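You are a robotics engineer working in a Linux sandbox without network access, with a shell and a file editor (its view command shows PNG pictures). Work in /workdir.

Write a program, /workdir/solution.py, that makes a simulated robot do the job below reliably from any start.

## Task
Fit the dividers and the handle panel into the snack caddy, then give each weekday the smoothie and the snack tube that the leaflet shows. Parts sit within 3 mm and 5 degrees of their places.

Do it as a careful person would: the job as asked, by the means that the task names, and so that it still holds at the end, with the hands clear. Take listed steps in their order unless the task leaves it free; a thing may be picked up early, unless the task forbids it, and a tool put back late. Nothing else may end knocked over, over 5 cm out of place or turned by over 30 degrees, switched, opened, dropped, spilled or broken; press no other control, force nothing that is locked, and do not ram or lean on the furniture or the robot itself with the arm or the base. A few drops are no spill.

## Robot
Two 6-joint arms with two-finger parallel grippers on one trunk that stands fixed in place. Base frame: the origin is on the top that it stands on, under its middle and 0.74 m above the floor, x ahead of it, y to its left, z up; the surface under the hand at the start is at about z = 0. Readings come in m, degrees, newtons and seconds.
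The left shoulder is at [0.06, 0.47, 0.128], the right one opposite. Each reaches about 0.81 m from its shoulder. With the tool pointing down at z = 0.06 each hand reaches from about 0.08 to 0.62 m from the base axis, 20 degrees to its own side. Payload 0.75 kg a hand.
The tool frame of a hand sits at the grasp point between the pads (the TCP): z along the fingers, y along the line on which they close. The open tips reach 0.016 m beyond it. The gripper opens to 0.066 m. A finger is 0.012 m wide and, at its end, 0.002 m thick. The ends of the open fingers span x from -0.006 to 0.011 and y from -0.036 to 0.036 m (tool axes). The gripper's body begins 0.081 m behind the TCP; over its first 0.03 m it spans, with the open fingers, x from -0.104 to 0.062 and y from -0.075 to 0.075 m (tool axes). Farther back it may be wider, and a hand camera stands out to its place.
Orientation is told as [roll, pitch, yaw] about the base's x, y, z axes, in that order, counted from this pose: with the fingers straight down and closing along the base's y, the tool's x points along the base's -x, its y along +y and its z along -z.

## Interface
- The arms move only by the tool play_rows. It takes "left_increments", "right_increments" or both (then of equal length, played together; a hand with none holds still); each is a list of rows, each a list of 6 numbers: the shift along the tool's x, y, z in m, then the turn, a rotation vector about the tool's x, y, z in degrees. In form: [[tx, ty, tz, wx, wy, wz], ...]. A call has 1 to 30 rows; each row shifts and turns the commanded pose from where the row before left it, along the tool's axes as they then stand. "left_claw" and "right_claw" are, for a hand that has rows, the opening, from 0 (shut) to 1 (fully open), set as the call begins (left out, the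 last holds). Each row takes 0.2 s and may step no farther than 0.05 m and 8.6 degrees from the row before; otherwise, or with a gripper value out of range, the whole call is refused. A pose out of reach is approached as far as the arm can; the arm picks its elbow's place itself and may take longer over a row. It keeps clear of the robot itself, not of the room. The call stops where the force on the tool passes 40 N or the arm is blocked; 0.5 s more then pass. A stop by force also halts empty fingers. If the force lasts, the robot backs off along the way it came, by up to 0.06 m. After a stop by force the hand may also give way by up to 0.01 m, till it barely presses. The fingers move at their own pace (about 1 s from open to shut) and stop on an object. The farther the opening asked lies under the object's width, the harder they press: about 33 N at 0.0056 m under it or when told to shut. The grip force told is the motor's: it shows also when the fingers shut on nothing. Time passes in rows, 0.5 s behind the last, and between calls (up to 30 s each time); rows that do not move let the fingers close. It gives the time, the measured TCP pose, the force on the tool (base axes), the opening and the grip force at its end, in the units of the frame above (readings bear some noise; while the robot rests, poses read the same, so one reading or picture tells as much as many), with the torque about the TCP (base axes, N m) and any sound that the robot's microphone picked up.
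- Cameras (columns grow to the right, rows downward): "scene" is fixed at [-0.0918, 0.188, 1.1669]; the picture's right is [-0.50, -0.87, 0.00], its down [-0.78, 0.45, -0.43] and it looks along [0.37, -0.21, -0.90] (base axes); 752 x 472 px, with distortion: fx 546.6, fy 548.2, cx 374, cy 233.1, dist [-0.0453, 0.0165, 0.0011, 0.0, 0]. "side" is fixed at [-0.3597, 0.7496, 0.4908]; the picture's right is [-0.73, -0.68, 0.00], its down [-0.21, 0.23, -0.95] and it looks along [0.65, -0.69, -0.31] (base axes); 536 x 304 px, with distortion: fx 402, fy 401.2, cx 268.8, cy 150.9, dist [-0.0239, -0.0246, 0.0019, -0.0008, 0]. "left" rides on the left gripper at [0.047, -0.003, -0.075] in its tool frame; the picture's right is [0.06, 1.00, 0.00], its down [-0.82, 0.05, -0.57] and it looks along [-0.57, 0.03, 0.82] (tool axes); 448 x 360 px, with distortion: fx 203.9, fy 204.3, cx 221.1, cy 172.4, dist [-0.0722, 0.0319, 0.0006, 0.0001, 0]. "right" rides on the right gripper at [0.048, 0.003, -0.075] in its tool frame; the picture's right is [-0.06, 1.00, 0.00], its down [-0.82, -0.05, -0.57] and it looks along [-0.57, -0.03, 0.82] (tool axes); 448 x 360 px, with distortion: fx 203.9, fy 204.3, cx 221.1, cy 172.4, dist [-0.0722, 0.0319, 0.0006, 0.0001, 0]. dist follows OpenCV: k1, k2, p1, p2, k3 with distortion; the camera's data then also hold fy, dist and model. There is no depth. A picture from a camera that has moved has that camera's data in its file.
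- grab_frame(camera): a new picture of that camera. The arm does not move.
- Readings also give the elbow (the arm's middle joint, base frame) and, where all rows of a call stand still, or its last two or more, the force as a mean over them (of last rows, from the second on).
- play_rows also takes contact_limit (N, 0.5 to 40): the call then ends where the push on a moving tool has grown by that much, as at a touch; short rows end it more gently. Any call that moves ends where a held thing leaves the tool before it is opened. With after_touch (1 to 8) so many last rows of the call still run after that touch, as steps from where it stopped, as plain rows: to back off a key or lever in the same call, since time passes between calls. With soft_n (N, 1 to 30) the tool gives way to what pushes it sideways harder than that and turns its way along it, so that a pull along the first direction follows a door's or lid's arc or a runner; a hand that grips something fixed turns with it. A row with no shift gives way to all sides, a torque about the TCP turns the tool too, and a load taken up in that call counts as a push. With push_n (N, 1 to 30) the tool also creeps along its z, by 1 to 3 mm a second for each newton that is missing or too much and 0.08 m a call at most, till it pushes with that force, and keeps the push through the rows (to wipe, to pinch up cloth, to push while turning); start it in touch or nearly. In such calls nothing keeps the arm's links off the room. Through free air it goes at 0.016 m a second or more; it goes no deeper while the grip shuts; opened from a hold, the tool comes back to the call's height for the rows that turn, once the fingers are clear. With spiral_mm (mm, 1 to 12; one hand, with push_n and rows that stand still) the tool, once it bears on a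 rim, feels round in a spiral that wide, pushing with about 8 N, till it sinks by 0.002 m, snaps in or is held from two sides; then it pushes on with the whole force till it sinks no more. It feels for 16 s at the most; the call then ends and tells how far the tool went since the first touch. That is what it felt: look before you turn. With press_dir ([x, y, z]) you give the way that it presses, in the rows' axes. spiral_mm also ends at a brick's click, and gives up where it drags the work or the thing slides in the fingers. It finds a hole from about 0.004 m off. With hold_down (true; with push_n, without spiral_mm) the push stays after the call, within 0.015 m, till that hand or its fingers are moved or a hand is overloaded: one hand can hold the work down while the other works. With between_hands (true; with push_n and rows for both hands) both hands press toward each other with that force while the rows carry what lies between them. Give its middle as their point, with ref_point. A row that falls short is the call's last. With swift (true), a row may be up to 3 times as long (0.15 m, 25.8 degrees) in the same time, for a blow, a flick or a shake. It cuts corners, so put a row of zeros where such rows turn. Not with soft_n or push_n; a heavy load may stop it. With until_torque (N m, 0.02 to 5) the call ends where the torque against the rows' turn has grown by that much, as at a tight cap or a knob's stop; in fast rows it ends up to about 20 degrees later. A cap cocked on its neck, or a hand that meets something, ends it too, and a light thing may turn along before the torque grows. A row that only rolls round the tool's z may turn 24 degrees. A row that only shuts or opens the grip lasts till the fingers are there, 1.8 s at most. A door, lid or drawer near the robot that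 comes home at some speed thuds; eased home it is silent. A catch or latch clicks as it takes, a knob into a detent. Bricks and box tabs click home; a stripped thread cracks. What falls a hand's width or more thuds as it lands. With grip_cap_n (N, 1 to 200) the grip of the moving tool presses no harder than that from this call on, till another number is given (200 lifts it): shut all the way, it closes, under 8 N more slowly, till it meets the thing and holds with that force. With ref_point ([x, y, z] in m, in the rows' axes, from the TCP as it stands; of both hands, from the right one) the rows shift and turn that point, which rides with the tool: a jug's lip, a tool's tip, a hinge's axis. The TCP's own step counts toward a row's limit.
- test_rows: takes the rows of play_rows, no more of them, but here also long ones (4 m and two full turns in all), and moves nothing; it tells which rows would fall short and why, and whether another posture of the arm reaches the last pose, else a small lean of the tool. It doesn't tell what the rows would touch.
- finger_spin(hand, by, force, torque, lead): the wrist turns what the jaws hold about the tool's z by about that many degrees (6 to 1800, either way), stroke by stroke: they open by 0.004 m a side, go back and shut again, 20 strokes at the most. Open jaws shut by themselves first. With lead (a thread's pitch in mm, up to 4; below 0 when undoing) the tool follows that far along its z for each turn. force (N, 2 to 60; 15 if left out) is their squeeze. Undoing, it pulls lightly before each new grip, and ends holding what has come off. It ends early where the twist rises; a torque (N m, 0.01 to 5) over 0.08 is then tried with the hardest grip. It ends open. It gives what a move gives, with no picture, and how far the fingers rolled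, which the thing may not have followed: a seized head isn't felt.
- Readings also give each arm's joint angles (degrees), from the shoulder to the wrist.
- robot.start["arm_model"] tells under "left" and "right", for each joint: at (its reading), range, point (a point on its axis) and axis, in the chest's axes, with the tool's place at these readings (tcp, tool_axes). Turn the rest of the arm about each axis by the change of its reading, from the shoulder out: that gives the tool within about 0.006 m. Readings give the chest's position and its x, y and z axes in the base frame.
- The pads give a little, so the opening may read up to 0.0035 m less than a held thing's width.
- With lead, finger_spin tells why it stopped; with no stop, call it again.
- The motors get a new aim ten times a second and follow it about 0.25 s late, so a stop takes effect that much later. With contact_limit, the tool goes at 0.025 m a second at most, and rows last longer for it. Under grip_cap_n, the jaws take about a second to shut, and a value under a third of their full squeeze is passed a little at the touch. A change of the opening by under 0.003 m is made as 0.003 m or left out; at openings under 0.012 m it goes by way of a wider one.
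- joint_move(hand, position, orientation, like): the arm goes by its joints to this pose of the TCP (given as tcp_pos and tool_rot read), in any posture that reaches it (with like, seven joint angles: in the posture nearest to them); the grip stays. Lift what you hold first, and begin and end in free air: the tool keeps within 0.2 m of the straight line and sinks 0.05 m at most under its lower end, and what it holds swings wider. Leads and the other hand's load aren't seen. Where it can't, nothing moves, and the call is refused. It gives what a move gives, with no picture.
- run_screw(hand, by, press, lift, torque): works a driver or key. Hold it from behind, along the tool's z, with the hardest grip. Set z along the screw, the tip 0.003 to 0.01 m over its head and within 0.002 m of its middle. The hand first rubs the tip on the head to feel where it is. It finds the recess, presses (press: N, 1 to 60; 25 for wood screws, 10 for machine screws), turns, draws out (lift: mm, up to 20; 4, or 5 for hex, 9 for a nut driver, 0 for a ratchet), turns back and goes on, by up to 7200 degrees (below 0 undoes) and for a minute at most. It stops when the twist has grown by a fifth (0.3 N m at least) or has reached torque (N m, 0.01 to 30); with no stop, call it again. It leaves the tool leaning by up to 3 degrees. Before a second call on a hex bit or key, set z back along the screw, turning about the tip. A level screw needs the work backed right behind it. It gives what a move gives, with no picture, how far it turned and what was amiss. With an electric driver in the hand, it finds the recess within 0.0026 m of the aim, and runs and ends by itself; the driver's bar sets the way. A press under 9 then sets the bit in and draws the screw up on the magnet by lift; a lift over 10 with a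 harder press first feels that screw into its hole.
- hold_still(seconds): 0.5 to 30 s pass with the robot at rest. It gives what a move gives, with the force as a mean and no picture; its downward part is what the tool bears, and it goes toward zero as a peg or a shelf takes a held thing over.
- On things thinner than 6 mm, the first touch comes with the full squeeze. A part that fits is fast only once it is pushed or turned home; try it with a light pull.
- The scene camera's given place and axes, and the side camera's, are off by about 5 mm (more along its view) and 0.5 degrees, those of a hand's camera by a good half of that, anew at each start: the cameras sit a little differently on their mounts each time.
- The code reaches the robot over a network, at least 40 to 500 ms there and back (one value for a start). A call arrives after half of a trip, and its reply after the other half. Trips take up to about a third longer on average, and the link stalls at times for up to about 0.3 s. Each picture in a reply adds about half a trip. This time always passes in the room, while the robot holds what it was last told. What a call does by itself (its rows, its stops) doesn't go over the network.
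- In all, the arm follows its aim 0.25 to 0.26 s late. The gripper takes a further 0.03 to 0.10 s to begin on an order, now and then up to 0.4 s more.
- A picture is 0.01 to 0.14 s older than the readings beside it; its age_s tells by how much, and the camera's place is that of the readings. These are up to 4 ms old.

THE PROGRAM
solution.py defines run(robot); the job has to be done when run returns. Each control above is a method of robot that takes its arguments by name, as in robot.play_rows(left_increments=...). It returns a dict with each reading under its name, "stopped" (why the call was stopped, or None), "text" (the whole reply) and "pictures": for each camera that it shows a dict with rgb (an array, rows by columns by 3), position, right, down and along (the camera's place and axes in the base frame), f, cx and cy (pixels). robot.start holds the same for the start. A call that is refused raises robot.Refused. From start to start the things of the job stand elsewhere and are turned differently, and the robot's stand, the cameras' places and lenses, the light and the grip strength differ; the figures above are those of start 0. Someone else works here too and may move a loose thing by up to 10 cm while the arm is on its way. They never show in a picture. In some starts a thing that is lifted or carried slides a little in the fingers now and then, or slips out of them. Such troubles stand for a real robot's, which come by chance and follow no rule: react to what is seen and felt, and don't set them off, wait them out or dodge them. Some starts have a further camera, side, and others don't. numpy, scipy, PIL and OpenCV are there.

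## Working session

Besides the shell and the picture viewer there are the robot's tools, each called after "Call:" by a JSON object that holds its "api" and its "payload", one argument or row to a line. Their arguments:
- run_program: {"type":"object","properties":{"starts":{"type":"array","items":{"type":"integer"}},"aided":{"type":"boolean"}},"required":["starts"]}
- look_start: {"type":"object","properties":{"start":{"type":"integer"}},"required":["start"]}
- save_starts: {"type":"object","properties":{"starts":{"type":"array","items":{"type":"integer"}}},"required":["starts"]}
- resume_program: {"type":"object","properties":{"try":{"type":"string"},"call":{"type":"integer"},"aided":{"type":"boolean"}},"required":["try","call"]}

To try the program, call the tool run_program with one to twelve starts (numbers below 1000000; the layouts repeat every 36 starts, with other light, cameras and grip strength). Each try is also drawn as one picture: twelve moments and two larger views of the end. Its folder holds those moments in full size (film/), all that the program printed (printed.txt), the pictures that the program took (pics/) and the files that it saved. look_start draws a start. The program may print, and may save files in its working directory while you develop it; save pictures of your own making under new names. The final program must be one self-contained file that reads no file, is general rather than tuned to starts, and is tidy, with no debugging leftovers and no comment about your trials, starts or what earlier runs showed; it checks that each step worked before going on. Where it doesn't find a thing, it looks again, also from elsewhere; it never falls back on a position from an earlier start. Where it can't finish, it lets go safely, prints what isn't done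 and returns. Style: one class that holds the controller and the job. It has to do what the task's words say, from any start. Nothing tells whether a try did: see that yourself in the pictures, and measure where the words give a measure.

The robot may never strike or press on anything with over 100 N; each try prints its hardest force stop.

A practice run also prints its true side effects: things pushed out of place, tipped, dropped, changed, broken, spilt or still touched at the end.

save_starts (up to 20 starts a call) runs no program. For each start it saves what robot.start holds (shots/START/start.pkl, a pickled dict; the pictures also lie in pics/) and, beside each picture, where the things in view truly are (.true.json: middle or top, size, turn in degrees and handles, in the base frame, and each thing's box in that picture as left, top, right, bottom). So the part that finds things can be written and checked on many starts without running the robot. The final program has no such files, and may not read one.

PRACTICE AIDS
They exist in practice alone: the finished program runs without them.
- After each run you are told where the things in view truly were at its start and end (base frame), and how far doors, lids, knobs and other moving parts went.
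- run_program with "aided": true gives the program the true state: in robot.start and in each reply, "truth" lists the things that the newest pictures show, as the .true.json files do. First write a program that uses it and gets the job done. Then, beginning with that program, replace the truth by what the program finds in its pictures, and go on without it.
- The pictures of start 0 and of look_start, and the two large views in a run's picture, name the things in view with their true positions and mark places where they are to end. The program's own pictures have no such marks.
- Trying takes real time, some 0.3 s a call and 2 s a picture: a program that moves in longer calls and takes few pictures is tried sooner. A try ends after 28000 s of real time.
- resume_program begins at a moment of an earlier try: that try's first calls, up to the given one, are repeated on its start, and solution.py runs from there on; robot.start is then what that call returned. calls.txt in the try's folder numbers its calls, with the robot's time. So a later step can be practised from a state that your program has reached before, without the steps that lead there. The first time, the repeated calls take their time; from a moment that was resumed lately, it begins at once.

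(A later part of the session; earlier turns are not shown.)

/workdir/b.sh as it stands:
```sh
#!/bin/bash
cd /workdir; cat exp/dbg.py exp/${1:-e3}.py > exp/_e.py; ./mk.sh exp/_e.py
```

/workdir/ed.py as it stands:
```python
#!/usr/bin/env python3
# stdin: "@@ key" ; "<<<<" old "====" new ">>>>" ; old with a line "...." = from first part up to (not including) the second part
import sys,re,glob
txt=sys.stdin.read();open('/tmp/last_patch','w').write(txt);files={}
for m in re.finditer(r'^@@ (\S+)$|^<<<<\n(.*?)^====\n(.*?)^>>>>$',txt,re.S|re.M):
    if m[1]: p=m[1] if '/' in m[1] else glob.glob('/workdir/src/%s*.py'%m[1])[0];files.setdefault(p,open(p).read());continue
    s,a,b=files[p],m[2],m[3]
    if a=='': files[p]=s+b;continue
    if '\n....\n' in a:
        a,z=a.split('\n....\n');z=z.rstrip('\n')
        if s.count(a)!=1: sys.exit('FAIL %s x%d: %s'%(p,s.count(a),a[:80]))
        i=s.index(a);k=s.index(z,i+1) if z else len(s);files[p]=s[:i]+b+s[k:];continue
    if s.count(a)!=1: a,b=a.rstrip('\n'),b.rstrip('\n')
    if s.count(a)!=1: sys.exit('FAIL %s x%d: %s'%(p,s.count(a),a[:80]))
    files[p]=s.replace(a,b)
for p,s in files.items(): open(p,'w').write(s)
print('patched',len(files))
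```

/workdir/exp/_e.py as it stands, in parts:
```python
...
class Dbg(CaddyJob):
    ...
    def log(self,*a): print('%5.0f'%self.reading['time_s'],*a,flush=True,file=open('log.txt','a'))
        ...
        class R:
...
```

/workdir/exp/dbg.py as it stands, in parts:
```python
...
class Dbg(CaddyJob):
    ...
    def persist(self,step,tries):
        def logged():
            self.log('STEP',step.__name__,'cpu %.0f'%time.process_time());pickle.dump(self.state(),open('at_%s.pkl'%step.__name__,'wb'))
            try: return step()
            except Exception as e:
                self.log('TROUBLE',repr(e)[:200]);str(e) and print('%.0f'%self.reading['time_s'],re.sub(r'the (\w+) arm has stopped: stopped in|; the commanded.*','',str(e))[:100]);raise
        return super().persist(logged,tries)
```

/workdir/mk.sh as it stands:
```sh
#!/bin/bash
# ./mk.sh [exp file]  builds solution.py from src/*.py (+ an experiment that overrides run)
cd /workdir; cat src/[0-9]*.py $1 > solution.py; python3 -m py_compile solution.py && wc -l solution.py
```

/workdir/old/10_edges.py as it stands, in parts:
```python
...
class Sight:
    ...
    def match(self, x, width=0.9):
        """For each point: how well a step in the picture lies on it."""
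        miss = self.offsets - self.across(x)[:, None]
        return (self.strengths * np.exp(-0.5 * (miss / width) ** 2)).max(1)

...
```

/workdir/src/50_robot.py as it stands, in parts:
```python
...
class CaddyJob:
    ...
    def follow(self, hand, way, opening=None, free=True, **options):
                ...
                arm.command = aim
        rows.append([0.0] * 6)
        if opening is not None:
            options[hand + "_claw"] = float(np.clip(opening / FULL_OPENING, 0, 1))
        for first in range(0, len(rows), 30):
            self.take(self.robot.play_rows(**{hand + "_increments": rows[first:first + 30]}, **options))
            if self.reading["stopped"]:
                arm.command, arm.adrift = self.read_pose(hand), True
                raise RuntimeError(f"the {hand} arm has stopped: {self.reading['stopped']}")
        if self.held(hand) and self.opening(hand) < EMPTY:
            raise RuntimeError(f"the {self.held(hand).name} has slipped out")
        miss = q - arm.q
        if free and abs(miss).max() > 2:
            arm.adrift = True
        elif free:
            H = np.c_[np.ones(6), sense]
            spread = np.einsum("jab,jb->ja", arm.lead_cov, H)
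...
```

```bash
cd /workdir && sed -i 's/f"a {/f"the {/' src/*.py && ./b.sh && awk 'length>120' src/*.py; python3 - <<'E'
import glob,re,collections
C=collections.Counter();N=collections.Counter()
for f in sorted(glob.glob('runs/*/log.txt')):
    cur=None
    for l in open(f):
        m=re.match(r' *\d+ (PICK|MOVE) (\w+ \w+)',l)
        if m: cur='divider' if 'divider' in l else m.group(2).split()[1];N[cur]+=1
        if 'TROUBLE' in l and 'left the tool' in l:
            C[cur]+=1
            if cur in('divider','panel'): print(f,l[:100].strip())
print(C,N)
E
```

```text
2400 solution.py
runs/023_start52/log.txt 253 TROUBLE RuntimeError('the left arm has stopped: stopped in row 4 (left hand): the held thing l
Counter({'smoothie': 18, 'tube': 14, 'panel': 1}) Counter({'smoothie': 621, 'tube': 503, 'divider': 379, 'panel': 111})
```

```bash
cd /workdir && ls runs/031_start96 | grep -v '^s[0-9]*.pkl'; ls runs/031_start96/film; cat runs/031_start96/printed.txt; ./mk.sh && python3 lint.py; grep -n -i -E "truth|pickle|open\(|start [0-9]|trial|debug" solution.py; grep -c "^class " solution.py
```

```text
at_assemble.pkl
at_fill.pkl
at_find_front.pkl
at_find_snacks.pkl
at_get_ready.pkl
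at_read_leaflet.pkl
at_return_caddy.pkl
calls.txt
film
film.png
log.txt
pics
printed.txt
solution.py
00_0s.png
01_17s.png
02_55s.png
03_96s.png
04_146s.png
05_237s.png
06_336s.png
07_492s.png
08_581s.png
09_690s.png
10_855s.png
11_942s.png
OK worst 1.6
2278 solution.py
unused top ['run']
CaddyJob unused methods ['__init__']
unknown self set()
run undefined {'trouble'} unused set() shadows set()
1
```

```bash
cd /workdir && cp -r src old/src_ctx10b && cp solution.py old/solution_clean_a.py && sed -n 1,30p solution.py
```

```text
"""Assembles the snack caddy and fills it as its leaflet shows.

Things are found by laying edge models over the pictures. The same fits tell where each hand truly is,
so every grip and every insertion is aimed by sight and checked afterwards.
"""
from contextlib import suppress
from functools import lru_cache
from itertools import chain as chained, islice, product
from types import SimpleNamespace as Record

import cv2
import numpy as np
from scipy.spatial import ConvexHull, KDTree
from scipy.spatial.transform import Rotation

# ---------------------------------------------------------------- poses (4 x 4; metres and degrees)

DOWN = np.diag([-1.0, 1.0, -1.0])
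LINK_TO_TOOL = np.array([[0.0, 0, 1], [0, 1, 0], [-1, 0, 0]])


def rot(axis, degrees):
    c, s = np.cos(np.radians(degrees)), np.sin(np.radians(degrees))
    if axis == "x":
        return np.array([[1, 0, 0], [0, c, -s], [0, s, c]])
    if axis == "y":
        return np.array([[c, 0, s], [0, 1, 0], [-s, 0, c]])
    return np.array([[c, -s, 0], [s, c, 0], [0, 0, 1]])
```

Call:
{"api": "run_program", "payload": {
  "starts": [1012,1013,1014,1015,1016,1017,1018,1019,1020,1021],
  "aided": false
}}

```text
start 1012: the program ran to its end; ended at 922 s after 464 calls; force stops 0; side effects: none; picture: runs/032_start1012/film.png
truly, at the start (base frame, m): snack caddy middle [0.241, -0.002, 0.028], turned -24.0 degrees; divider middle [0.293, 0.342, 0.034], turned 0.0 degrees; divider middle [0.293, 0.282, 0.034], turned 0.0 degrees; divider middle [0.293, 0.222, 0.034], turned 0.0 degrees; divider middle [0.293, 0.162, 0.034], turned 0.0 degrees; handle panel middle [0.408, 0.252, 0.072], turned -90.0 degrees; strawberry smoothie middle [0.411, -0.178, 0.05], turned 121.0 degrees; mango smoothie middle [0.346, -0.241, 0.059], turned 109.0 degrees; blueberry smoothie middle [0.408, -0.249, 0.059], turned -87.0 degrees; strawberry smoothie middle [0.321, -0.56, 0.019], turned 176.0 degrees; mango smoothie middle [0.436, -0.342, 0.059], turned 41.0 degrees; raisin tube middle [0.124, -0.27, 0.041], turned 83.0 degrees; pistachio tube middle [0.333, -0.381, 0.05], turned -84.0 degrees; apricot tube middle [0.258, -0.334, 0.05], turned -78.0 degrees; cashew tube middle [0.419, -0.417, 0.05], turned -48.0 degrees; almond tube middle [0.258, -0.249, 0.05], turned -108.0 degrees
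truly, at the end (base frame, m): snack caddy middle [0.243, -0.004, 0.028], turned -24.0 degrees; divider middle [0.267, -0.014, 0.031], turned -114.0 degrees; divider middle [0.312, -0.034, 0.031], turned -114.0 degrees; divider middle [0.221, 0.006, 0.031], turned 66.0 degrees; divider middle [0.175, 0.027, 0.031], turned 66.0 degrees; handle panel middle [0.244, -0.004, 0.069], turned 156.0 degrees; strawberry smoothie middle [0.162, 0.059, 0.056], turned 143.0 degrees; mango smoothie middle [0.345, -0.02, 0.056], turned 115.0 degrees; blueberry smoothie middle [0.254, 0.02, 0.056], turned -51.0 degrees; strawberry smoothie middle [0.3, -0.002, 0.056], turned 77.0 degrees; mango smoothie middle [0.208, 0.041, 0.056], turned 107.0 degrees; raisin tube middle [0.141, 0.014, 0.047], turned 179.0 degrees; pistachio tube middle [0.187, -0.008, 0.047], turned -33.0 degrees; apricot tube middle [0.233, -0.027, 0.047], turned -177.0 degrees; cashew tube middle [0.279, -0.047, 0.047], turned 33.0 degrees; almond tube middle [0.324, -0.067, 0.047], turned 48.0 degrees

start 1013: the program ran to its end; ended at 853 s after 507 calls; force stops 0; side effects: none; picture: runs/032_start1013/film.png
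truly, at the start (base frame, m): snack caddy middle [0.27, -0.041, 0.028], turned 118.0 degrees; divider middle [0.293, 0.342, 0.034], turned 0.0 degrees; divider middle [0.293, 0.282, 0.034], turned 0.0 degrees; divider middle [0.293, 0.222, 0.034], turned 0.0 degrees; divider middle [0.293, 0.162, 0.034], turned 0.0 degrees; handle panel middle [0.408, 0.252, 0.072], turned -90.0 degrees; strawberry smoothie middle [0.428, -0.292, 0.059], turned 165.0 degrees; mango smoothie middle [0.27, -0.429, 0.059], turned 135.0 degrees; blueberry smoothie middle [0.406, -0.224, 0.059], turned -24.0 degrees; strawberry smoothie middle [0.438, -0.558, 0.019], turned 3.0 degrees; mango smoothie middle [0.408, -0.381, 0.059], turned -69.0 degrees; raisin tube middle [0.258, -0.315, 0.05], turned -76.0 degrees; pistachio tube middle [0.331, -0.231, 0.05], turned -16.0 degrees; apricot tube middle [0.12, -0.347, 0.041], turned -104.0 degrees; cashew tube middle [0.354, -0.322, 0.05], turned 90.0 degrees; almond tube middle [0.258, -0.249, 0.05], turned -108.0 degrees
truly, at the end (base frame, m): snack caddy middle [0.264, -0.016, 0.028], turned 137.0 degrees; divider middle [0.32, -0.067, 0.031], turned -133.0 degrees; divider middle [0.283, -0.033, 0.031], turned -133.0 degrees; divider middle [0.246, 0.0, 0.031], turned -133.0 degrees; divider middle [0.21, 0.034, 0.031], turned -133.0 degrees; handle panel middle [0.264, -0.017, 0.069], turned 137.0 degrees; strawberry smoothie middle [0.21, -0.002, 0.056], turned 166.0 degrees; mango smoothie middle [0.174, 0.032, 0.056], turned -146.0 degrees; blueberry smoothie middle [0.246, -0.036, 0.056], turned -8.0 degrees; strawberry smoothie middle [0.32, -0.104, 0.056], turned -15.0 degrees; mango smoothie middle [0.284, -0.07,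 0.056], turned -22.0 degrees; raisin tube middle [0.355, -0.066, 0.047], turned -133.0 degrees; pistachio tube middle [0.318, -0.031, 0.047], turned 151.0 degrees; apricot tube middle [0.28, 0.002, 0.047], turned -102.0 degrees; cashew tube middle [0.245, 0.037, 0.047], turned 138.0 degrees; almond tube middle [0.209, 0.07, 0.047], turned -2.0 degrees

start 1014: the program ran to its end; ended at 800 s after 500 calls; force stops 0; side effects: none; picture: runs/032_start1014/film.png
truly, at the start (base frame, m): snack caddy middle [0.251, -0.002, 0.028], turned -178.0 degrees; divider middle [0.293, 0.342, 0.034], turned 0.0 degrees; divider middle [0.293, 0.282, 0.034], turned 0.0 degrees; divider middle [0.293, 0.222, 0.034], turned 0.0 degrees; divider middle [0.293, 0.162, 0.034], turned 0.0 degrees; handle panel middle [0.408, 0.252, 0.072], turned -90.0 degrees; strawberry smoothie middle [0.261, -0.438, 0.059], turned 163.0 degrees; mango smoothie middle [0.308, -0.227, 0.059], turned 110.0 degrees; blueberry smoothie middle [0.418, -0.169, 0.05], turned 133.0 degrees; strawberry smoothie middle [0.331, -0.553, 0.019], turned -3.0 degrees; mango smoothie middle [0.408, -0.381, 0.059], turned -69.0 degrees; raisin tube middle [0.235, -0.371, 0.05], turned -166.0 degrees; pistachio tube middle [0.347, -0.423, 0.05], turned -175.0 degrees; apricot tube middle [0.173, -0.294, 0.041], turned 154.0 degrees; cashew tube middle [0.333, -0.315, 0.05], turned -100.0 degrees; almond tube middle [0.413, -0.261, 0.05], turned -76.0 degrees
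truly, at the end (base frame, m): snack caddy middle [0.25, 0.0, 0.028], turned -178.0 degrees; divider middle [0.175, -0.001, 0.031], turned -88.0 degrees; divider middle [0.225, 0.0, 0.031], turned -88.0 degrees; divider middle [0.275, 0.001, 0.031], turned -89.0 degrees; divider middle [0.325, 0.002, 0.031], turned -88.0 degrees; handle panel middle [0.25, 0.0, 0.069], turned -178.0 degrees; strawberry smoothie middle [0.201, -0.026, 0.056], turned -135.0 degrees; mango smoothie middle [0.151, -0.027, 0.056], turned 156.0 degrees; blueberry smoothie middle [0.251, -0.025, 0.056], turned -180.0 degrees; strawberry smoothie middle [0.351, -0.024, 0.056], turned -40.0 degrees; mango smoothie middle [0.302, -0.024, 0.056], turned 23.0 degrees; raisin tube middle [0.349, 0.028, 0.047], turned 19.0 degrees; pistachio tube middle [0.299, 0.027, 0.047], turned -128.0 degrees; apricot tube middle [0.249, 0.026, 0.047], turned 171.0 degrees; cashew tube middle [0.199, 0.024, 0.047], turned 157.0 degrees; almond tube middle [0.151, 0.023, 0.047], turned -149.0 degrees

start 1015: the program ran to its end; ended at 808 s after 491 calls; force stops 0; side effects: none; picture: runs/032_start1015/film.png
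truly, at the start (base frame, m): snack caddy middle [0.296, -0.058, 0.028], turned -18.0 degrees; divider middle [0.231, 0.334, 0.034], turned 21.0 degrees; divider middle [0.252, 0.278, 0.034], turned 21.0 degrees; divider middle [0.274, 0.222, 0.034], turned 21.0 degrees; divider middle [0.296, 0.166, 0.034], turned 21.0 degrees; handle panel middle [0.37, 0.292, 0.072], turned -69.0 degrees; strawberry smoothie middle [0.408, -0.315, 0.059], turned -105.0 degrees; mango smoothie middle [0.333, -0.249, 0.059], turned -96.0 degrees; blueberry smoothie middle [0.466, -0.153, 0.019], turned 175.0 degrees; strawberry smoothie middle [0.385, -0.451, 0.059], turned -3.0 degrees; mango smoothie middle [0.408, -0.381, 0.059], turned -69.0 degrees; raisin tube middle [0.116, -0.327, 0.041], turned 108.0 degrees; pistachio tube middle [0.296, -0.419, 0.05], turned 9.0 degrees; apricot tube middle [0.17, -0.311, 0.041], turned -9.0 degrees; cashew tube middle [0.333, -0.315, 0.05], turned -100.0 degrees; almond tube middle [0.248, -0.23, 0.05], turned 58.0 degrees
truly, at the end (base frame, m): snack caddy middle [0.285, -0.045, 0.028], turned -19.0 degrees; divider middle [0.214, -0.021, 0.031], turned -109.0 degrees; divider middle [0.262, -0.036, 0.031], turned -109.0 degrees; divider middle [0.308, -0.053, 0.031], turned -109.0 degrees; divider middle [0.356, -0.069, 0.031], turned -109.0 degrees; handle panel middle [0.285, -0.045, 0.069], turned 161.0 degrees; strawberry smoothie middle [0.199, 0.013, 0.056], turned -63.0 degrees; mango smoothie middle [0.388, -0.052, 0.056], turned -70.0 degrees; blueberry smoothie middle [0.293, -0.02, 0.056], turned 28.0 degrees; strawberry smoothie middle [0.341, -0.036, 0.056], turned 54.0 degrees; mango smoothie middle [0.247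, -0.005, 0.056], turned 3.0 degrees; raisin tube middle [0.182, -0.036, 0.047], turned -75.0 degrees; pistachio tube middle [0.229, -0.053, 0.047], turned 35.0 degrees; apricot tube middle [0.277, -0.069, 0.047], turned -134.0 degrees; cashew tube middle [0.323, -0.086, 0.047], turned -29.0 degrees; almond tube middle [0.371, -0.102, 0.047], turned 114.0 degrees

start 1016: the program ran to its end; ended at 782 s after 496 calls; force stops 0; side effects: none; picture: runs/032_start1016/film.png
truly, at the start (base frame, m): snack caddy middle [0.308, -0.01, 0.028], turned 10.0 degrees; divider middle [0.293, 0.342, 0.034], turned 0.0 degrees; divider middle [0.293, 0.282, 0.034], turned 0.0 degrees; divider middle [0.293, 0.222, 0.034], turned 0.0 degrees; divider middle [0.293, 0.162, 0.034], turned 0.0 degrees; handle panel middle [0.408, 0.252, 0.072], turned -90.0 degrees; strawberry smoothie middle [0.426, -0.171, 0.05], turned 136.0 degrees; mango smoothie middle [0.333, -0.389, 0.059], turned -118.0 degrees; blueberry smoothie middle [0.408, -0.249, 0.059], turned -87.0 degrees; strawberry smoothie middle [0.344, -0.55, 0.02], turned -179.0 degrees; mango smoothie middle [0.408, -0.381, 0.059], turned -69.0 degrees; raisin tube middle [0.267, -0.395, 0.05], turned -165.0 degrees; pistachio tube middle [0.4, -0.3, 0.05], turned -90.0 degrees; apricot tube middle [0.065, -0.291, 0.041], turned 35.0 degrees; cashew tube middle [0.334, -0.197, 0.041], turned 51.0 degrees; almond tube middle [0.258, -0.229, 0.05], turned 158.0 degrees
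truly, at the end (base frame, m): snack caddy middle [0.308, -0.011, 0.028], turned 10.0 degrees; divider middle [0.234, -0.024, 0.031], turned -80.0 degrees; divider middle [0.283, -0.015, 0.031], turned -79.0 degrees; divider middle [0.332, -0.006, 0.031], turned -80.0 degrees; divider middle [0.381, 0.003, 0.031], turned -80.0 degrees; handle panel middle [0.307, -0.011, 0.069], turned -170.0 degrees; strawberry smoothie middle [0.352, 0.022, 0.056], turned 162.0 degrees; mango smoothie middle [0.401, 0.031, 0.056], turned -106.0 degrees; blueberry smoothie middle [0.303, 0.014, 0.056], turned -47.0 degrees; strawberry smoothie middle [0.205, -0.004, 0.056], turned -162.0 degrees; mango smoothie middle [0.253, 0.004, 0.056], turned 33.0 degrees; raisin tube middle [0.214, -0.054, 0.047], turned -139.0 degrees; pistachio tube middle [0.261, -0.045, 0.047], turned -64.0 degrees; apricot tube middle [0.312, -0.037, 0.047], turned -163.0 degrees; cashew tube middle [0.362, -0.028, 0.047], turned 137.0 degrees; almond tube middle [0.411, -0.018, 0.047], turned 170.0 degrees

start 1017: the program ran to its end; ended at 753 s after 475 calls; force stops 0; side effects: none; picture: runs/032_start1017/film.png
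truly, at the start (base frame, m): snack caddy middle [0.219, -0.058, 0.028], turned 50.0 degrees; divider middle [0.243, 0.342, 0.034], turned 0.0 degrees; divider middle [0.243, 0.282, 0.034], turned 0.0 degrees; divider middle [0.243, 0.222, 0.034], turned 0.0 degrees; divider middle [0.243, 0.162, 0.034], turned 0.0 degrees; handle panel middle [0.358, 0.252, 0.072], turned -90.0 degrees; strawberry smoothie middle [0.358, -0.315, 0.059], turned -105.0 degrees; mango smoothie middle [0.283, -0.249, 0.059], turned -96.0 degrees; blueberry smoothie middle [0.358, -0.249, 0.059], turned -87.0 degrees; strawberry smoothie middle [0.199, -0.555, 0.019], turned 178.0 degrees; mango smoothie middle [0.35, -0.433, 0.059], turned -31.0 degrees; raisin tube middle [0.217, -0.4, 0.05], turned 161.0 degrees; pistachio tube middle [0.283, -0.408, 0.05], turned 28.0 degrees; apricot tube middle [0.034, -0.283, 0.041], turned 117.0 degrees; cashew tube middle [0.285, -0.344, 0.05], turned -153.0 degrees; almond tube middle [0.208, -0.249, 0.05], turned -108.0 degrees
truly, at the end (base frame, m): snack caddy middle [0.219, -0.06, 0.028], turned 50.0 degrees; divider middle [0.171, -0.117, 0.031], turned -40.0 degrees; divider middle [0.203, -0.079, 0.031], turned -40.0 degrees; divider middle [0.235, -0.041, 0.031], turned -40.0 degrees; divider middle [0.266, -0.003, 0.031], turned -40.0 degrees; handle panel middle [0.219, -0.06, 0.069], turned 50.0 degrees; strawberry smoothie middle [0.136, -0.12, 0.056], turned -51.0 degrees; mango smoothie middle [0.165, -0.082, 0.056], turned -5.0 degrees; blueberry smoothie middle [0.198, -0.044, 0.056], turned 16.0 degrees; strawberry smoothie middle [0.232, -0.005, 0.056], turned -96.0 degrees; mango smoothie middle [0.262, 0.033,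 0.056], turned 34.0 degrees; raisin tube middle [0.175, -0.153, 0.047], turned 167.0 degrees; pistachio tube middle [0.206, -0.115, 0.047], turned 109.0 degrees; apricot tube middle [0.238, -0.076, 0.047], turned 21.0 degrees; cashew tube middle [0.271, -0.038, 0.047], turned 167.0 degrees; almond tube middle [0.302, 0.0, 0.047], turned -163.0 degrees

start 1018: the program ran to its end; ended at 950 s after 548 calls; force stops 0; side effects: none; picture: runs/032_start1018/film.png
truly, at the start (base frame, m): snack caddy middle [0.274, -0.041, 0.028], turned 6.0 degrees; divider middle [0.293, 0.342, 0.034], turned 0.0 degrees; divider middle [0.293, 0.282, 0.034], turned 0.0 degrees; divider middle [0.293, 0.222, 0.034], turned 0.0 degrees; divider middle [0.293, 0.162, 0.034], turned 0.0 degrees; handle panel middle [0.408, 0.252, 0.072], turned -90.0 degrees; strawberry smoothie middle [0.272, -0.414, 0.059], turned 129.0 degrees; mango smoothie middle [0.324, -0.23, 0.059], turned -162.0 degrees; blueberry smoothie middle [0.37, -0.14, 0.02], turned -178.0 degrees; strawberry smoothie middle [0.427, -0.563, 0.019], turned 3.0 degrees; mango smoothie middle [0.514, -0.312, 0.019], turned 89.0 degrees; raisin tube middle [0.102, -0.314, 0.041], turned 6.0 degrees; pistachio tube middle [0.333, -0.381, 0.05], turned -84.0 degrees; apricot tube middle [0.174, -0.265, 0.041], turned 147.0 degrees; cashew tube middle [0.227, -0.17, 0.041], turned 118.0 degrees; almond tube middle [0.258, -0.249, 0.05], turned -108.0 degrees
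truly, at the end (base frame, m): snack caddy middle [0.275, -0.04, 0.028], turned 7.0 degrees; divider middle [0.201, -0.049, 0.031], turned -83.0 degrees; divider middle [0.251, -0.043, 0.031], turned -83.0 degrees; divider middle [0.3, -0.038, 0.031], turned -83.0 degrees; divider middle [0.35, -0.031, 0.031], turned -83.0 degrees; handle panel middle [0.275, -0.04, 0.069], turned -173.0 degrees; strawberry smoothie middle [0.172, -0.026, 0.056], turned -164.0 degrees; mango smoothie middle [0.371, -0.002, 0.056], turned -156.0 degrees; blueberry smoothie middle [0.273, -0.014, 0.056], turned 39.0 degrees; strawberry smoothie middle [0.322, -0.008, 0.056], turned -27.0 degrees; mango smoothie middle [0.223, -0.021, 0.056], turned -56.0 degrees; raisin tube middle [0.178, -0.077, 0.047], turned 133.0 degrees; pistachio tube middle [0.228, -0.072, 0.047], turned -32.0 degrees; apricot tube middle [0.279, -0.066, 0.047], turned -40.0 degrees; cashew tube middle [0.328, -0.061, 0.047], turned -174.0 degrees; almond tube middle [0.377, -0.055, 0.047], turned -117.0 degrees

start 1019: the program ran to its end; ended at 871 s after 470 calls; force stops 0; side effects: none; picture: runs/032_start1019/film.png
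truly, at the start (base frame, m): snack caddy middle [0.231, -0.055, 0.028], turned 8.0 degrees; divider middle [0.243, 0.342, 0.034], turned 0.0 degrees; divider middle [0.243, 0.282, 0.034], turned 0.0 degrees; divider middle [0.243, 0.222, 0.034], turned 0.0 degrees; divider middle [0.243, 0.162, 0.034], turned 0.0 degrees; handle panel middle [0.358, 0.252, 0.072], turned -90.0 degrees; strawberry smoothie middle [0.39, -0.177, 0.05], turned 26.0 degrees; mango smoothie middle [0.283, -0.249, 0.059], turned -96.0 degrees; blueberry smoothie middle [0.375, -0.286, 0.059], turned 147.0 degrees; strawberry smoothie middle [0.229, -0.454, 0.059], turned -131.0 degrees; mango smoothie middle [0.371, -0.432, 0.059], turned 16.0 degrees; raisin tube middle [0.043, -0.27, 0.041], turned -23.0 degrees; pistachio tube middle [0.39, -0.351, 0.05], turned -178.0 degrees; apricot tube middle [0.218, -0.317, 0.05], turned 75.0 degrees; cashew tube middle [0.283, -0.315, 0.05], turned -100.0 degrees; almond tube middle [0.208, -0.249, 0.05], turned -108.0 degrees
truly, at the end (base frame, m): snack caddy middle [0.231, -0.043, 0.028], turned -1.0 degrees; divider middle [0.156, -0.042, 0.031], turned -91.0 degrees; divider middle [0.206, -0.042, 0.031], turned -91.0 degrees; divider middle [0.256, -0.043, 0.031], turned -91.0 degrees; divider middle [0.306, -0.044, 0.031], turned -91.0 degrees; handle panel middle [0.232, -0.043, 0.069], turned 179.0 degrees; strawberry smoothie middle [0.283, -0.018, 0.056], turned 71.0 degrees; mango smoothie middle [0.331, -0.019, 0.056], turned -97.0 degrees; blueberry smoothie middle [0.232, -0.017, 0.056], turned -154.0 degrees; strawberry smoothie middle [0.132, -0.015, 0.056], turned -41.0 degrees; mango smoothie middle [0.182, -0.015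, 0.056], turned 104.0 degrees; raisin tube middle [0.131, -0.066, 0.047], turned 142.0 degrees; pistachio tube middle [0.181, -0.067, 0.047], turned -134.0 degrees; apricot tube middle [0.231, -0.068, 0.047], turned -15.0 degrees; cashew tube middle [0.281, -0.069, 0.047], turned -12.0 degrees; almond tube middle [0.331, -0.071, 0.047], turned 144.0 degrees

start 1020: the program ran to its end; ended at 858 s after 525 calls; force stops 0; side effects: none; picture: runs/032_start1020/film.png
truly, at the start (base frame, m): snack caddy middle [0.244, -0.039, 0.028], turned -136.0 degrees; divider middle [0.293, 0.342, 0.034], turned 0.0 degrees; divider middle [0.293, 0.282, 0.034], turned 0.0 degrees; divider middle [0.293, 0.222, 0.034], turned 0.0 degrees; divider middle [0.293, 0.162, 0.034], turned 0.0 degrees; handle panel middle [0.408, 0.252, 0.072], turned -90.0 degrees; strawberry smoothie middle [0.408, -0.315, 0.059], turned -105.0 degrees; mango smoothie middle [0.332, -0.226, 0.059], turned 73.0 degrees; blueberry smoothie middle [0.408, -0.249, 0.059], turned -87.0 degrees; strawberry smoothie middle [0.402, -0.554, 0.02], turned 3.0 degrees; mango smoothie middle [0.408, -0.381, 0.059], turned -69.0 degrees; raisin tube middle [0.102, -0.279, 0.041], turned -104.0 degrees; pistachio tube middle [0.301, -0.395, 0.05], turned -7.0 degrees; apricot tube middle [0.173, -0.283, 0.041], turned -147.0 degrees; cashew tube middle [0.317, -0.293, 0.05], turned -15.0 degrees; almond tube middle [0.233, -0.418, 0.05], turned 138.0 degrees
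truly, at the end (base frame, m): snack caddy middle [0.242, -0.038, 0.028], turned -135.0 degrees; divider middle [0.188, -0.092, 0.031], turned -45.0 degrees; divider middle [0.224, -0.056, 0.031], turned -45.0 degrees; divider middle [0.259, -0.02, 0.031], turned -45.0 degrees; divider middle [0.295, 0.014, 0.031], turned -45.0 degrees; handle panel middle [0.241, -0.039, 0.069], turned 45.0 degrees; strawberry smoothie middle [0.331, 0.013, 0.056], turned -76.0 degrees; mango smoothie middle [0.189, -0.127, 0.056], turned 103.0 degrees; blueberry smoothie middle [0.26, -0.056, 0.056], turned -162.0 degrees; strawberry smoothie middle [0.225, -0.092, 0.056], turned -131.0 degrees; mango smoothie middle [0.295, -0.02, 0.056], turned -129.0 degrees; raisin tube middle [0.294, 0.05, 0.047], turned -44.0 degrees; pistachio tube middle [0.259, 0.016, 0.047], turned 97.0 degrees; apricot tube middle [0.223, -0.02, 0.047], turned -72.0 degrees; cashew tube middle [0.188, -0.056, 0.047], turned 105.0 degrees; almond tube middle [0.153, -0.091, 0.047], turned 92.0 degrees

start 1021: the program ran to its end; ended at 812 s after 466 calls; force stops 0; side effects: none; picture: runs/032_start1021/film.png
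truly, at the start (base frame, m): snack caddy middle [0.239, -0.056, 0.028], turned 63.0 degrees; divider middle [0.293, 0.342, 0.034], turned 0.0 degrees; divider middle [0.293, 0.282, 0.034], turned 0.0 degrees; divider middle [0.293, 0.222, 0.034], turned 0.0 degrees; divider middle [0.293, 0.162, 0.034], turned 0.0 degrees; handle panel middle [0.408, 0.252, 0.072], turned -90.0 degrees; strawberry smoothie middle [0.442, -0.176, 0.05], turned 1.0 degrees; mango smoothie middle [0.333, -0.249, 0.059], turned -96.0 degrees; blueberry smoothie middle [0.423, -0.281, 0.059], turned 130.0 degrees; strawberry smoothie middle [0.424, -0.467, 0.059], turned 82.0 degrees; mango smoothie middle [0.435, -0.399, 0.059], turned -152.0 degrees; raisin tube middle [0.085, -0.272, 0.041], turned 167.0 degrees; pistachio tube middle [0.349, -0.382, 0.05], turned 173.0 degrees; apricot tube middle [0.235, -0.404, 0.05], turned -93.0 degrees; cashew tube middle [0.347, -0.319, 0.05], turned 76.0 degrees; almond tube middle [0.172, -0.238, 0.018], turned -87.0 degrees
truly, at the end (base frame, m): snack caddy middle [0.24, -0.061, 0.028], turned 63.0 degrees; divider middle [0.205, -0.128, 0.031], turned -27.0 degrees; divider middle [0.228, -0.084, 0.031], turned -27.0 degrees; divider middle [0.251, -0.039, 0.031], turned -27.0 degrees; divider middle [0.273, 0.005, 0.031], turned -27.0 degrees; handle panel middle [0.24, -0.061, 0.069], turned 63.0 degrees; strawberry smoothie middle [0.239, -0.005, 0.056], turned 108.0 degrees; mango smoothie middle [0.261, 0.04, 0.056], turned -80.0 degrees; blueberry smoothie middle [0.216, -0.049, 0.056], turned -109.0 degrees; strawberry smoothie middle [0.171, -0.138, 0.056], turned 159.0 degrees; mango smoothie middle [0.193, -0.094,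 0.056], turned 0.0 degrees; raisin tube middle [0.217, -0.161, 0.047], turned -10.0 degrees; pistachio tube middle [0.239, -0.117, 0.047], turned -94.0 degrees; apricot tube middle [0.261, -0.073, 0.047], turned 0.0 degrees; cashew tube middle [0.285, -0.03, 0.047], turned 49.0 degrees; almond tube middle [0.308, 0.016, 0.047], turned -56.0 degrees
```

```bash
cd /workdir && cat > measure.py <<'E'
# rows: start | caddy start x y yaw | caddy end x y yaw | 4 dividers x y yaw | panel x y yaw | 10 items x y (reply order); all heights read as seated
import sys,numpy as np
names='str man blu str man rai pis apr cas alm'.split()
want={'str':[(-100,26),(50,26)],'man':[(-50,26),(100,26)],'blu':[(0,26)],'rai':[(-100,-26)],'pis':[(-50,-26)],'apr':[(0,-26)],'cas':[(50,-26)],'alm':[(100,-26)]}
wrap=lambda a,p:(a+p/2)%p-p/2
for l in sys.stdin:
    s,c0,c,d,p,i=[np.array(x.split(),float) for x in l.split('|')]
    a=np.radians(c[2]);R=np.array([[np.cos(a),np.sin(a)],[-np.sin(a),np.cos(a)]]);loc=lambda v:R@(v[:2]-c[:2])
    d=d.reshape(4,3);dl=sorted(map(loc,d),key=lambda v:v[0])
    dp=max([np.hypot(v[0]-g,v[1]) for v,g in zip(dl,(-75,-25,25,75))]+[np.hypot(*loc(p))])
    da=max(abs(wrap(np.r_[d[:,2]-90,p[2]]-c[2],180)))
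    it=max(min(np.hypot(*(loc(v)-w)) for w in want[n]) for n,v in zip(names,i.reshape(10,2)))
    print(int(s[0]),'parts %.1f mm %d deg; snacks %.1f mm; caddy moved %.0f mm %d deg'%(dp,da,it,np.hypot(*(c-c0)[:2]),abs(wrap(c[2]-c0[2],360))))
E
python3 measure.py <<'E'
1012|241 -2 -24|243 -4 -24|267 -14 -114 312 -34 -114 221 6 66 175 27 66|244 -4 156|162 59 345 -20 254 20 300 -2 208 41 141 14 187 -8 233 -27 279 -47 324 -67
1013|270 -41 118|264 -16 137|320 -67 -133 283 -33 -133 246 0 -133 210 34 -133|264 -17 137|210 -2 174 32 246 -36 320 -104 284 -70 355 -66 318 -31 280 2 245 37 209 70
1014|251 -2 -178|250 0 -178|175 -1 -88 225 0 -88 275 1 -89 325 2 -88|250 0 -178|201 -26 151 -27 251 -25 351 -24 302 -24 349 28 299 27 249 26 199 24 151 23
1015|296 -58 -18|285 -45 -19|214 -21 -109 262 -36 -109 308 -53 -109 356 -69 -109|285 -45 161|199 13 388 -52 293 -20 341 -36 247 -5 182 -36 229 -53 277 -69 323 -86 371 -102
1016|308 -10 10|308 -11 10|234 -24 -80 283 -15 -79 332 -6 -80 381 3 -80|307 -11 -170|352 22 401 31 303 14 205 -4 253 4 214 -54 261 -45 312 -37 362 -28 411 -18
1017|219 -58 50|219 -60 50|171 -117 -40 203 -79 -40 235 -41 -40 266 -3 -40|219 -60 50|136 -120 165 -82 198 -44 232 -5 262 33 175 -153 206 -115 238 -76 271 -38 302 0
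1018|274 -41 6|275 -40 7|201 -49 -83 251 -43 -83 300 -38 -83 350 -31 -83|275 -40 -173|172 -26 371 -2 273 -14 322 -8 223 -21 178 -77 228 -72 279 -66 328 -61 377 -55
1019|231 -55 8|231 -43 -1|156 -42 -91 206 -42 -91 256 -43 -91 306 -44 -91|232 -43 179|283 -18 331 -19 232 -17 132 -15 182 -15 131 -66 181 -67 231 -68 281 -69 331 -71
1020|244 -39 -136|242 -38 -135|188 -92 -45 224 -56 -45 259 -20 -45 295 14 -45|241 -39 45|331 13 189 -127 260 -56 225 -92 295 -20 294 50 259 16 223 -20 188 -56 153 -91
1021|239 -56 63|240 -61 63|205 -128 -27 228 -84 -27 251 -39 -27 273 5 -27|240 -61 63|239 -5 261 40 216 -49 171 -138 193 -94 217 -161 239 -117 261 -73 285 -30 308 16
E
cat runs/032_*/printed.txt | wc -c
```

```text
1012 parts 1.2 mm 0 deg; snacks 1.6 mm; caddy moved 3 mm 0 deg
1013 parts 1.4 mm 0 deg; snacks 2.0 mm; caddy moved 26 mm 19 deg
1014 parts 1.6 mm 1 deg; snacks 2.5 mm; caddy moved 2 mm 0 deg
1015 parts 1.1 mm 0 deg; snacks 1.2 mm; caddy moved 17 mm 1 deg
1016 parts 1.3 mm 1 deg; snacks 2.3 mm; caddy moved 1 mm 0 deg
1017 parts 1.3 mm 0 deg; snacks 2.0 mm; caddy moved 2 mm 0 deg
1018 parts 1.1 mm 0 deg; snacks 1.4 mm; caddy moved 1 mm 1 deg
1019 parts 1.0 mm 0 deg; snacks 1.6 mm; caddy moved 12 mm 9 deg
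1020 parts 1.4 mm 0 deg; snacks 1.3 mm; caddy moved 2 mm 1 deg
1021 parts 1.3 mm 0 deg; snacks 2.2 mm; caddy moved 5 mm 0 deg
0
```

View /workdir/runs/032_start1018/film.png

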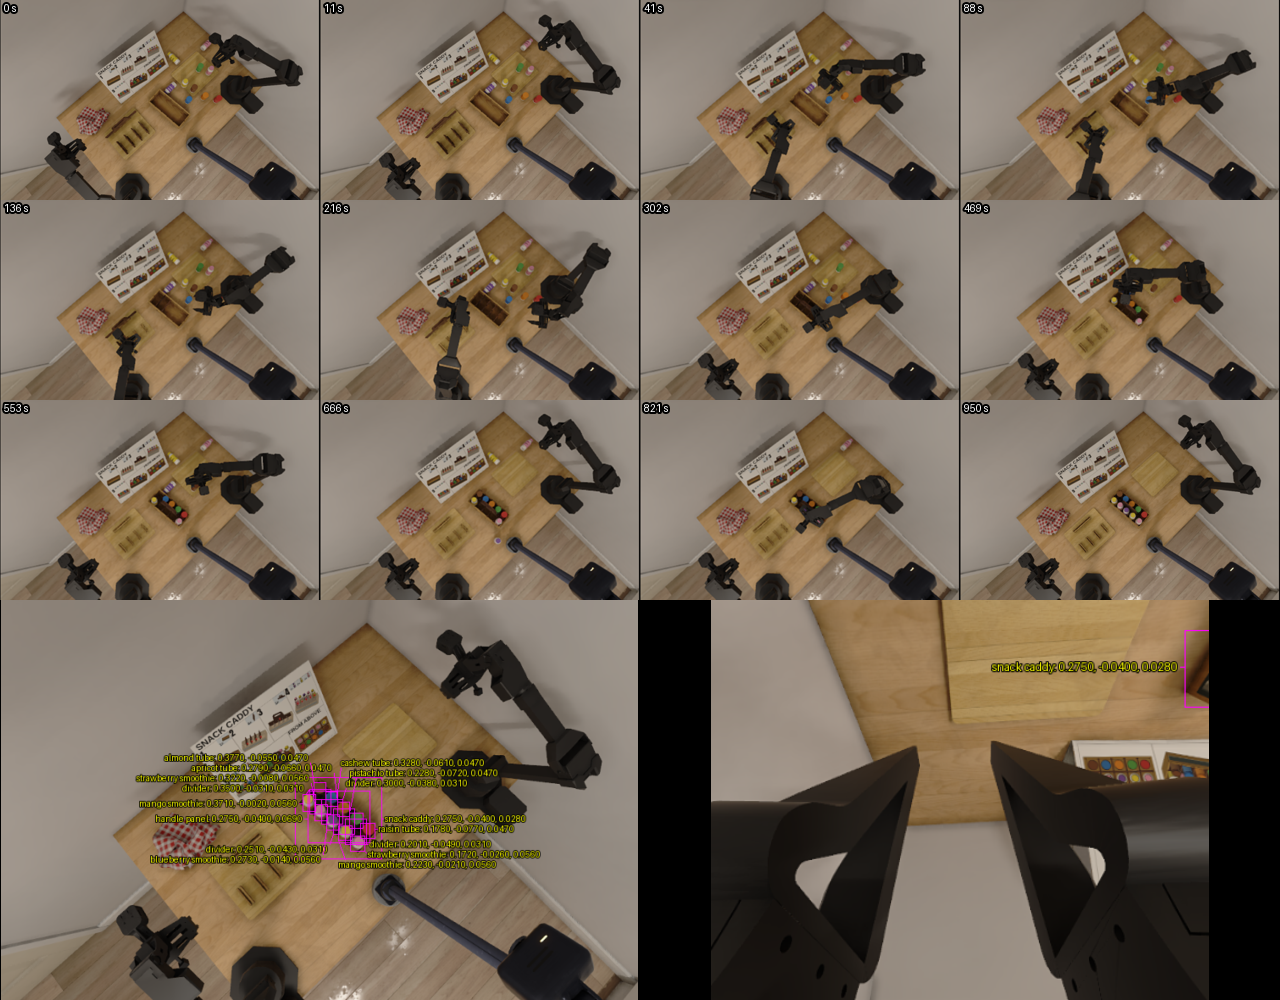

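```bash
cd /workdir && ./ed.py <<'E'
@@ 80
<<<<
            except self.troubles:
                if attempt == tries - 1:
                    raise
====
            except self.troubles as trouble:
                if attempt == tries - 1:
                    raise
                print(f"Looking again, as {trouble}.")
>>>>
@@ 50
<<<<
                raise RuntimeError(f"the {hand} arm has stopped: {self.reading['stopped']}")
====
                raise RuntimeError(f"the {hand} arm reports: {self.reading['stopped'].partition(';')[0]}")
>>>>
@@ exp/dbg.py
<<<<
self.log('TROUBLE',repr(e)[:200]);str(e) and print('%.0f'%self.reading['time_s'],re.sub(r'the (\w+) arm has stopped: stopped in|; the commanded.*','',str(e))[:100]);raise
====
self.log('TROUBLE',repr(e)[:200]);print('%.0f'%self.reading['time_s'],end=' ');raise
>>>>
E
./b.sh; python3 -c "
import random;random.seed(1);print([36*random.randrange(100,27000)+l for l in list(range(14,36))+[0,1,2,3]+list(range(4,14))])"
```

```text
patched 3
2401 solution.py
[162086, 675051, 949984, 904589, 78030, 304507, 142688, 588045, 901282, 533831, 560688, 772261, 451430, 934011, 251272, 114329, 579126, 37039, 463460, 514113, 720178, 902843, 908568, 6085, 824438, 528987, 317776, 854753, 949470, 273463, 700928, 124173, 378046, 39683, 29928, 33601]
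```

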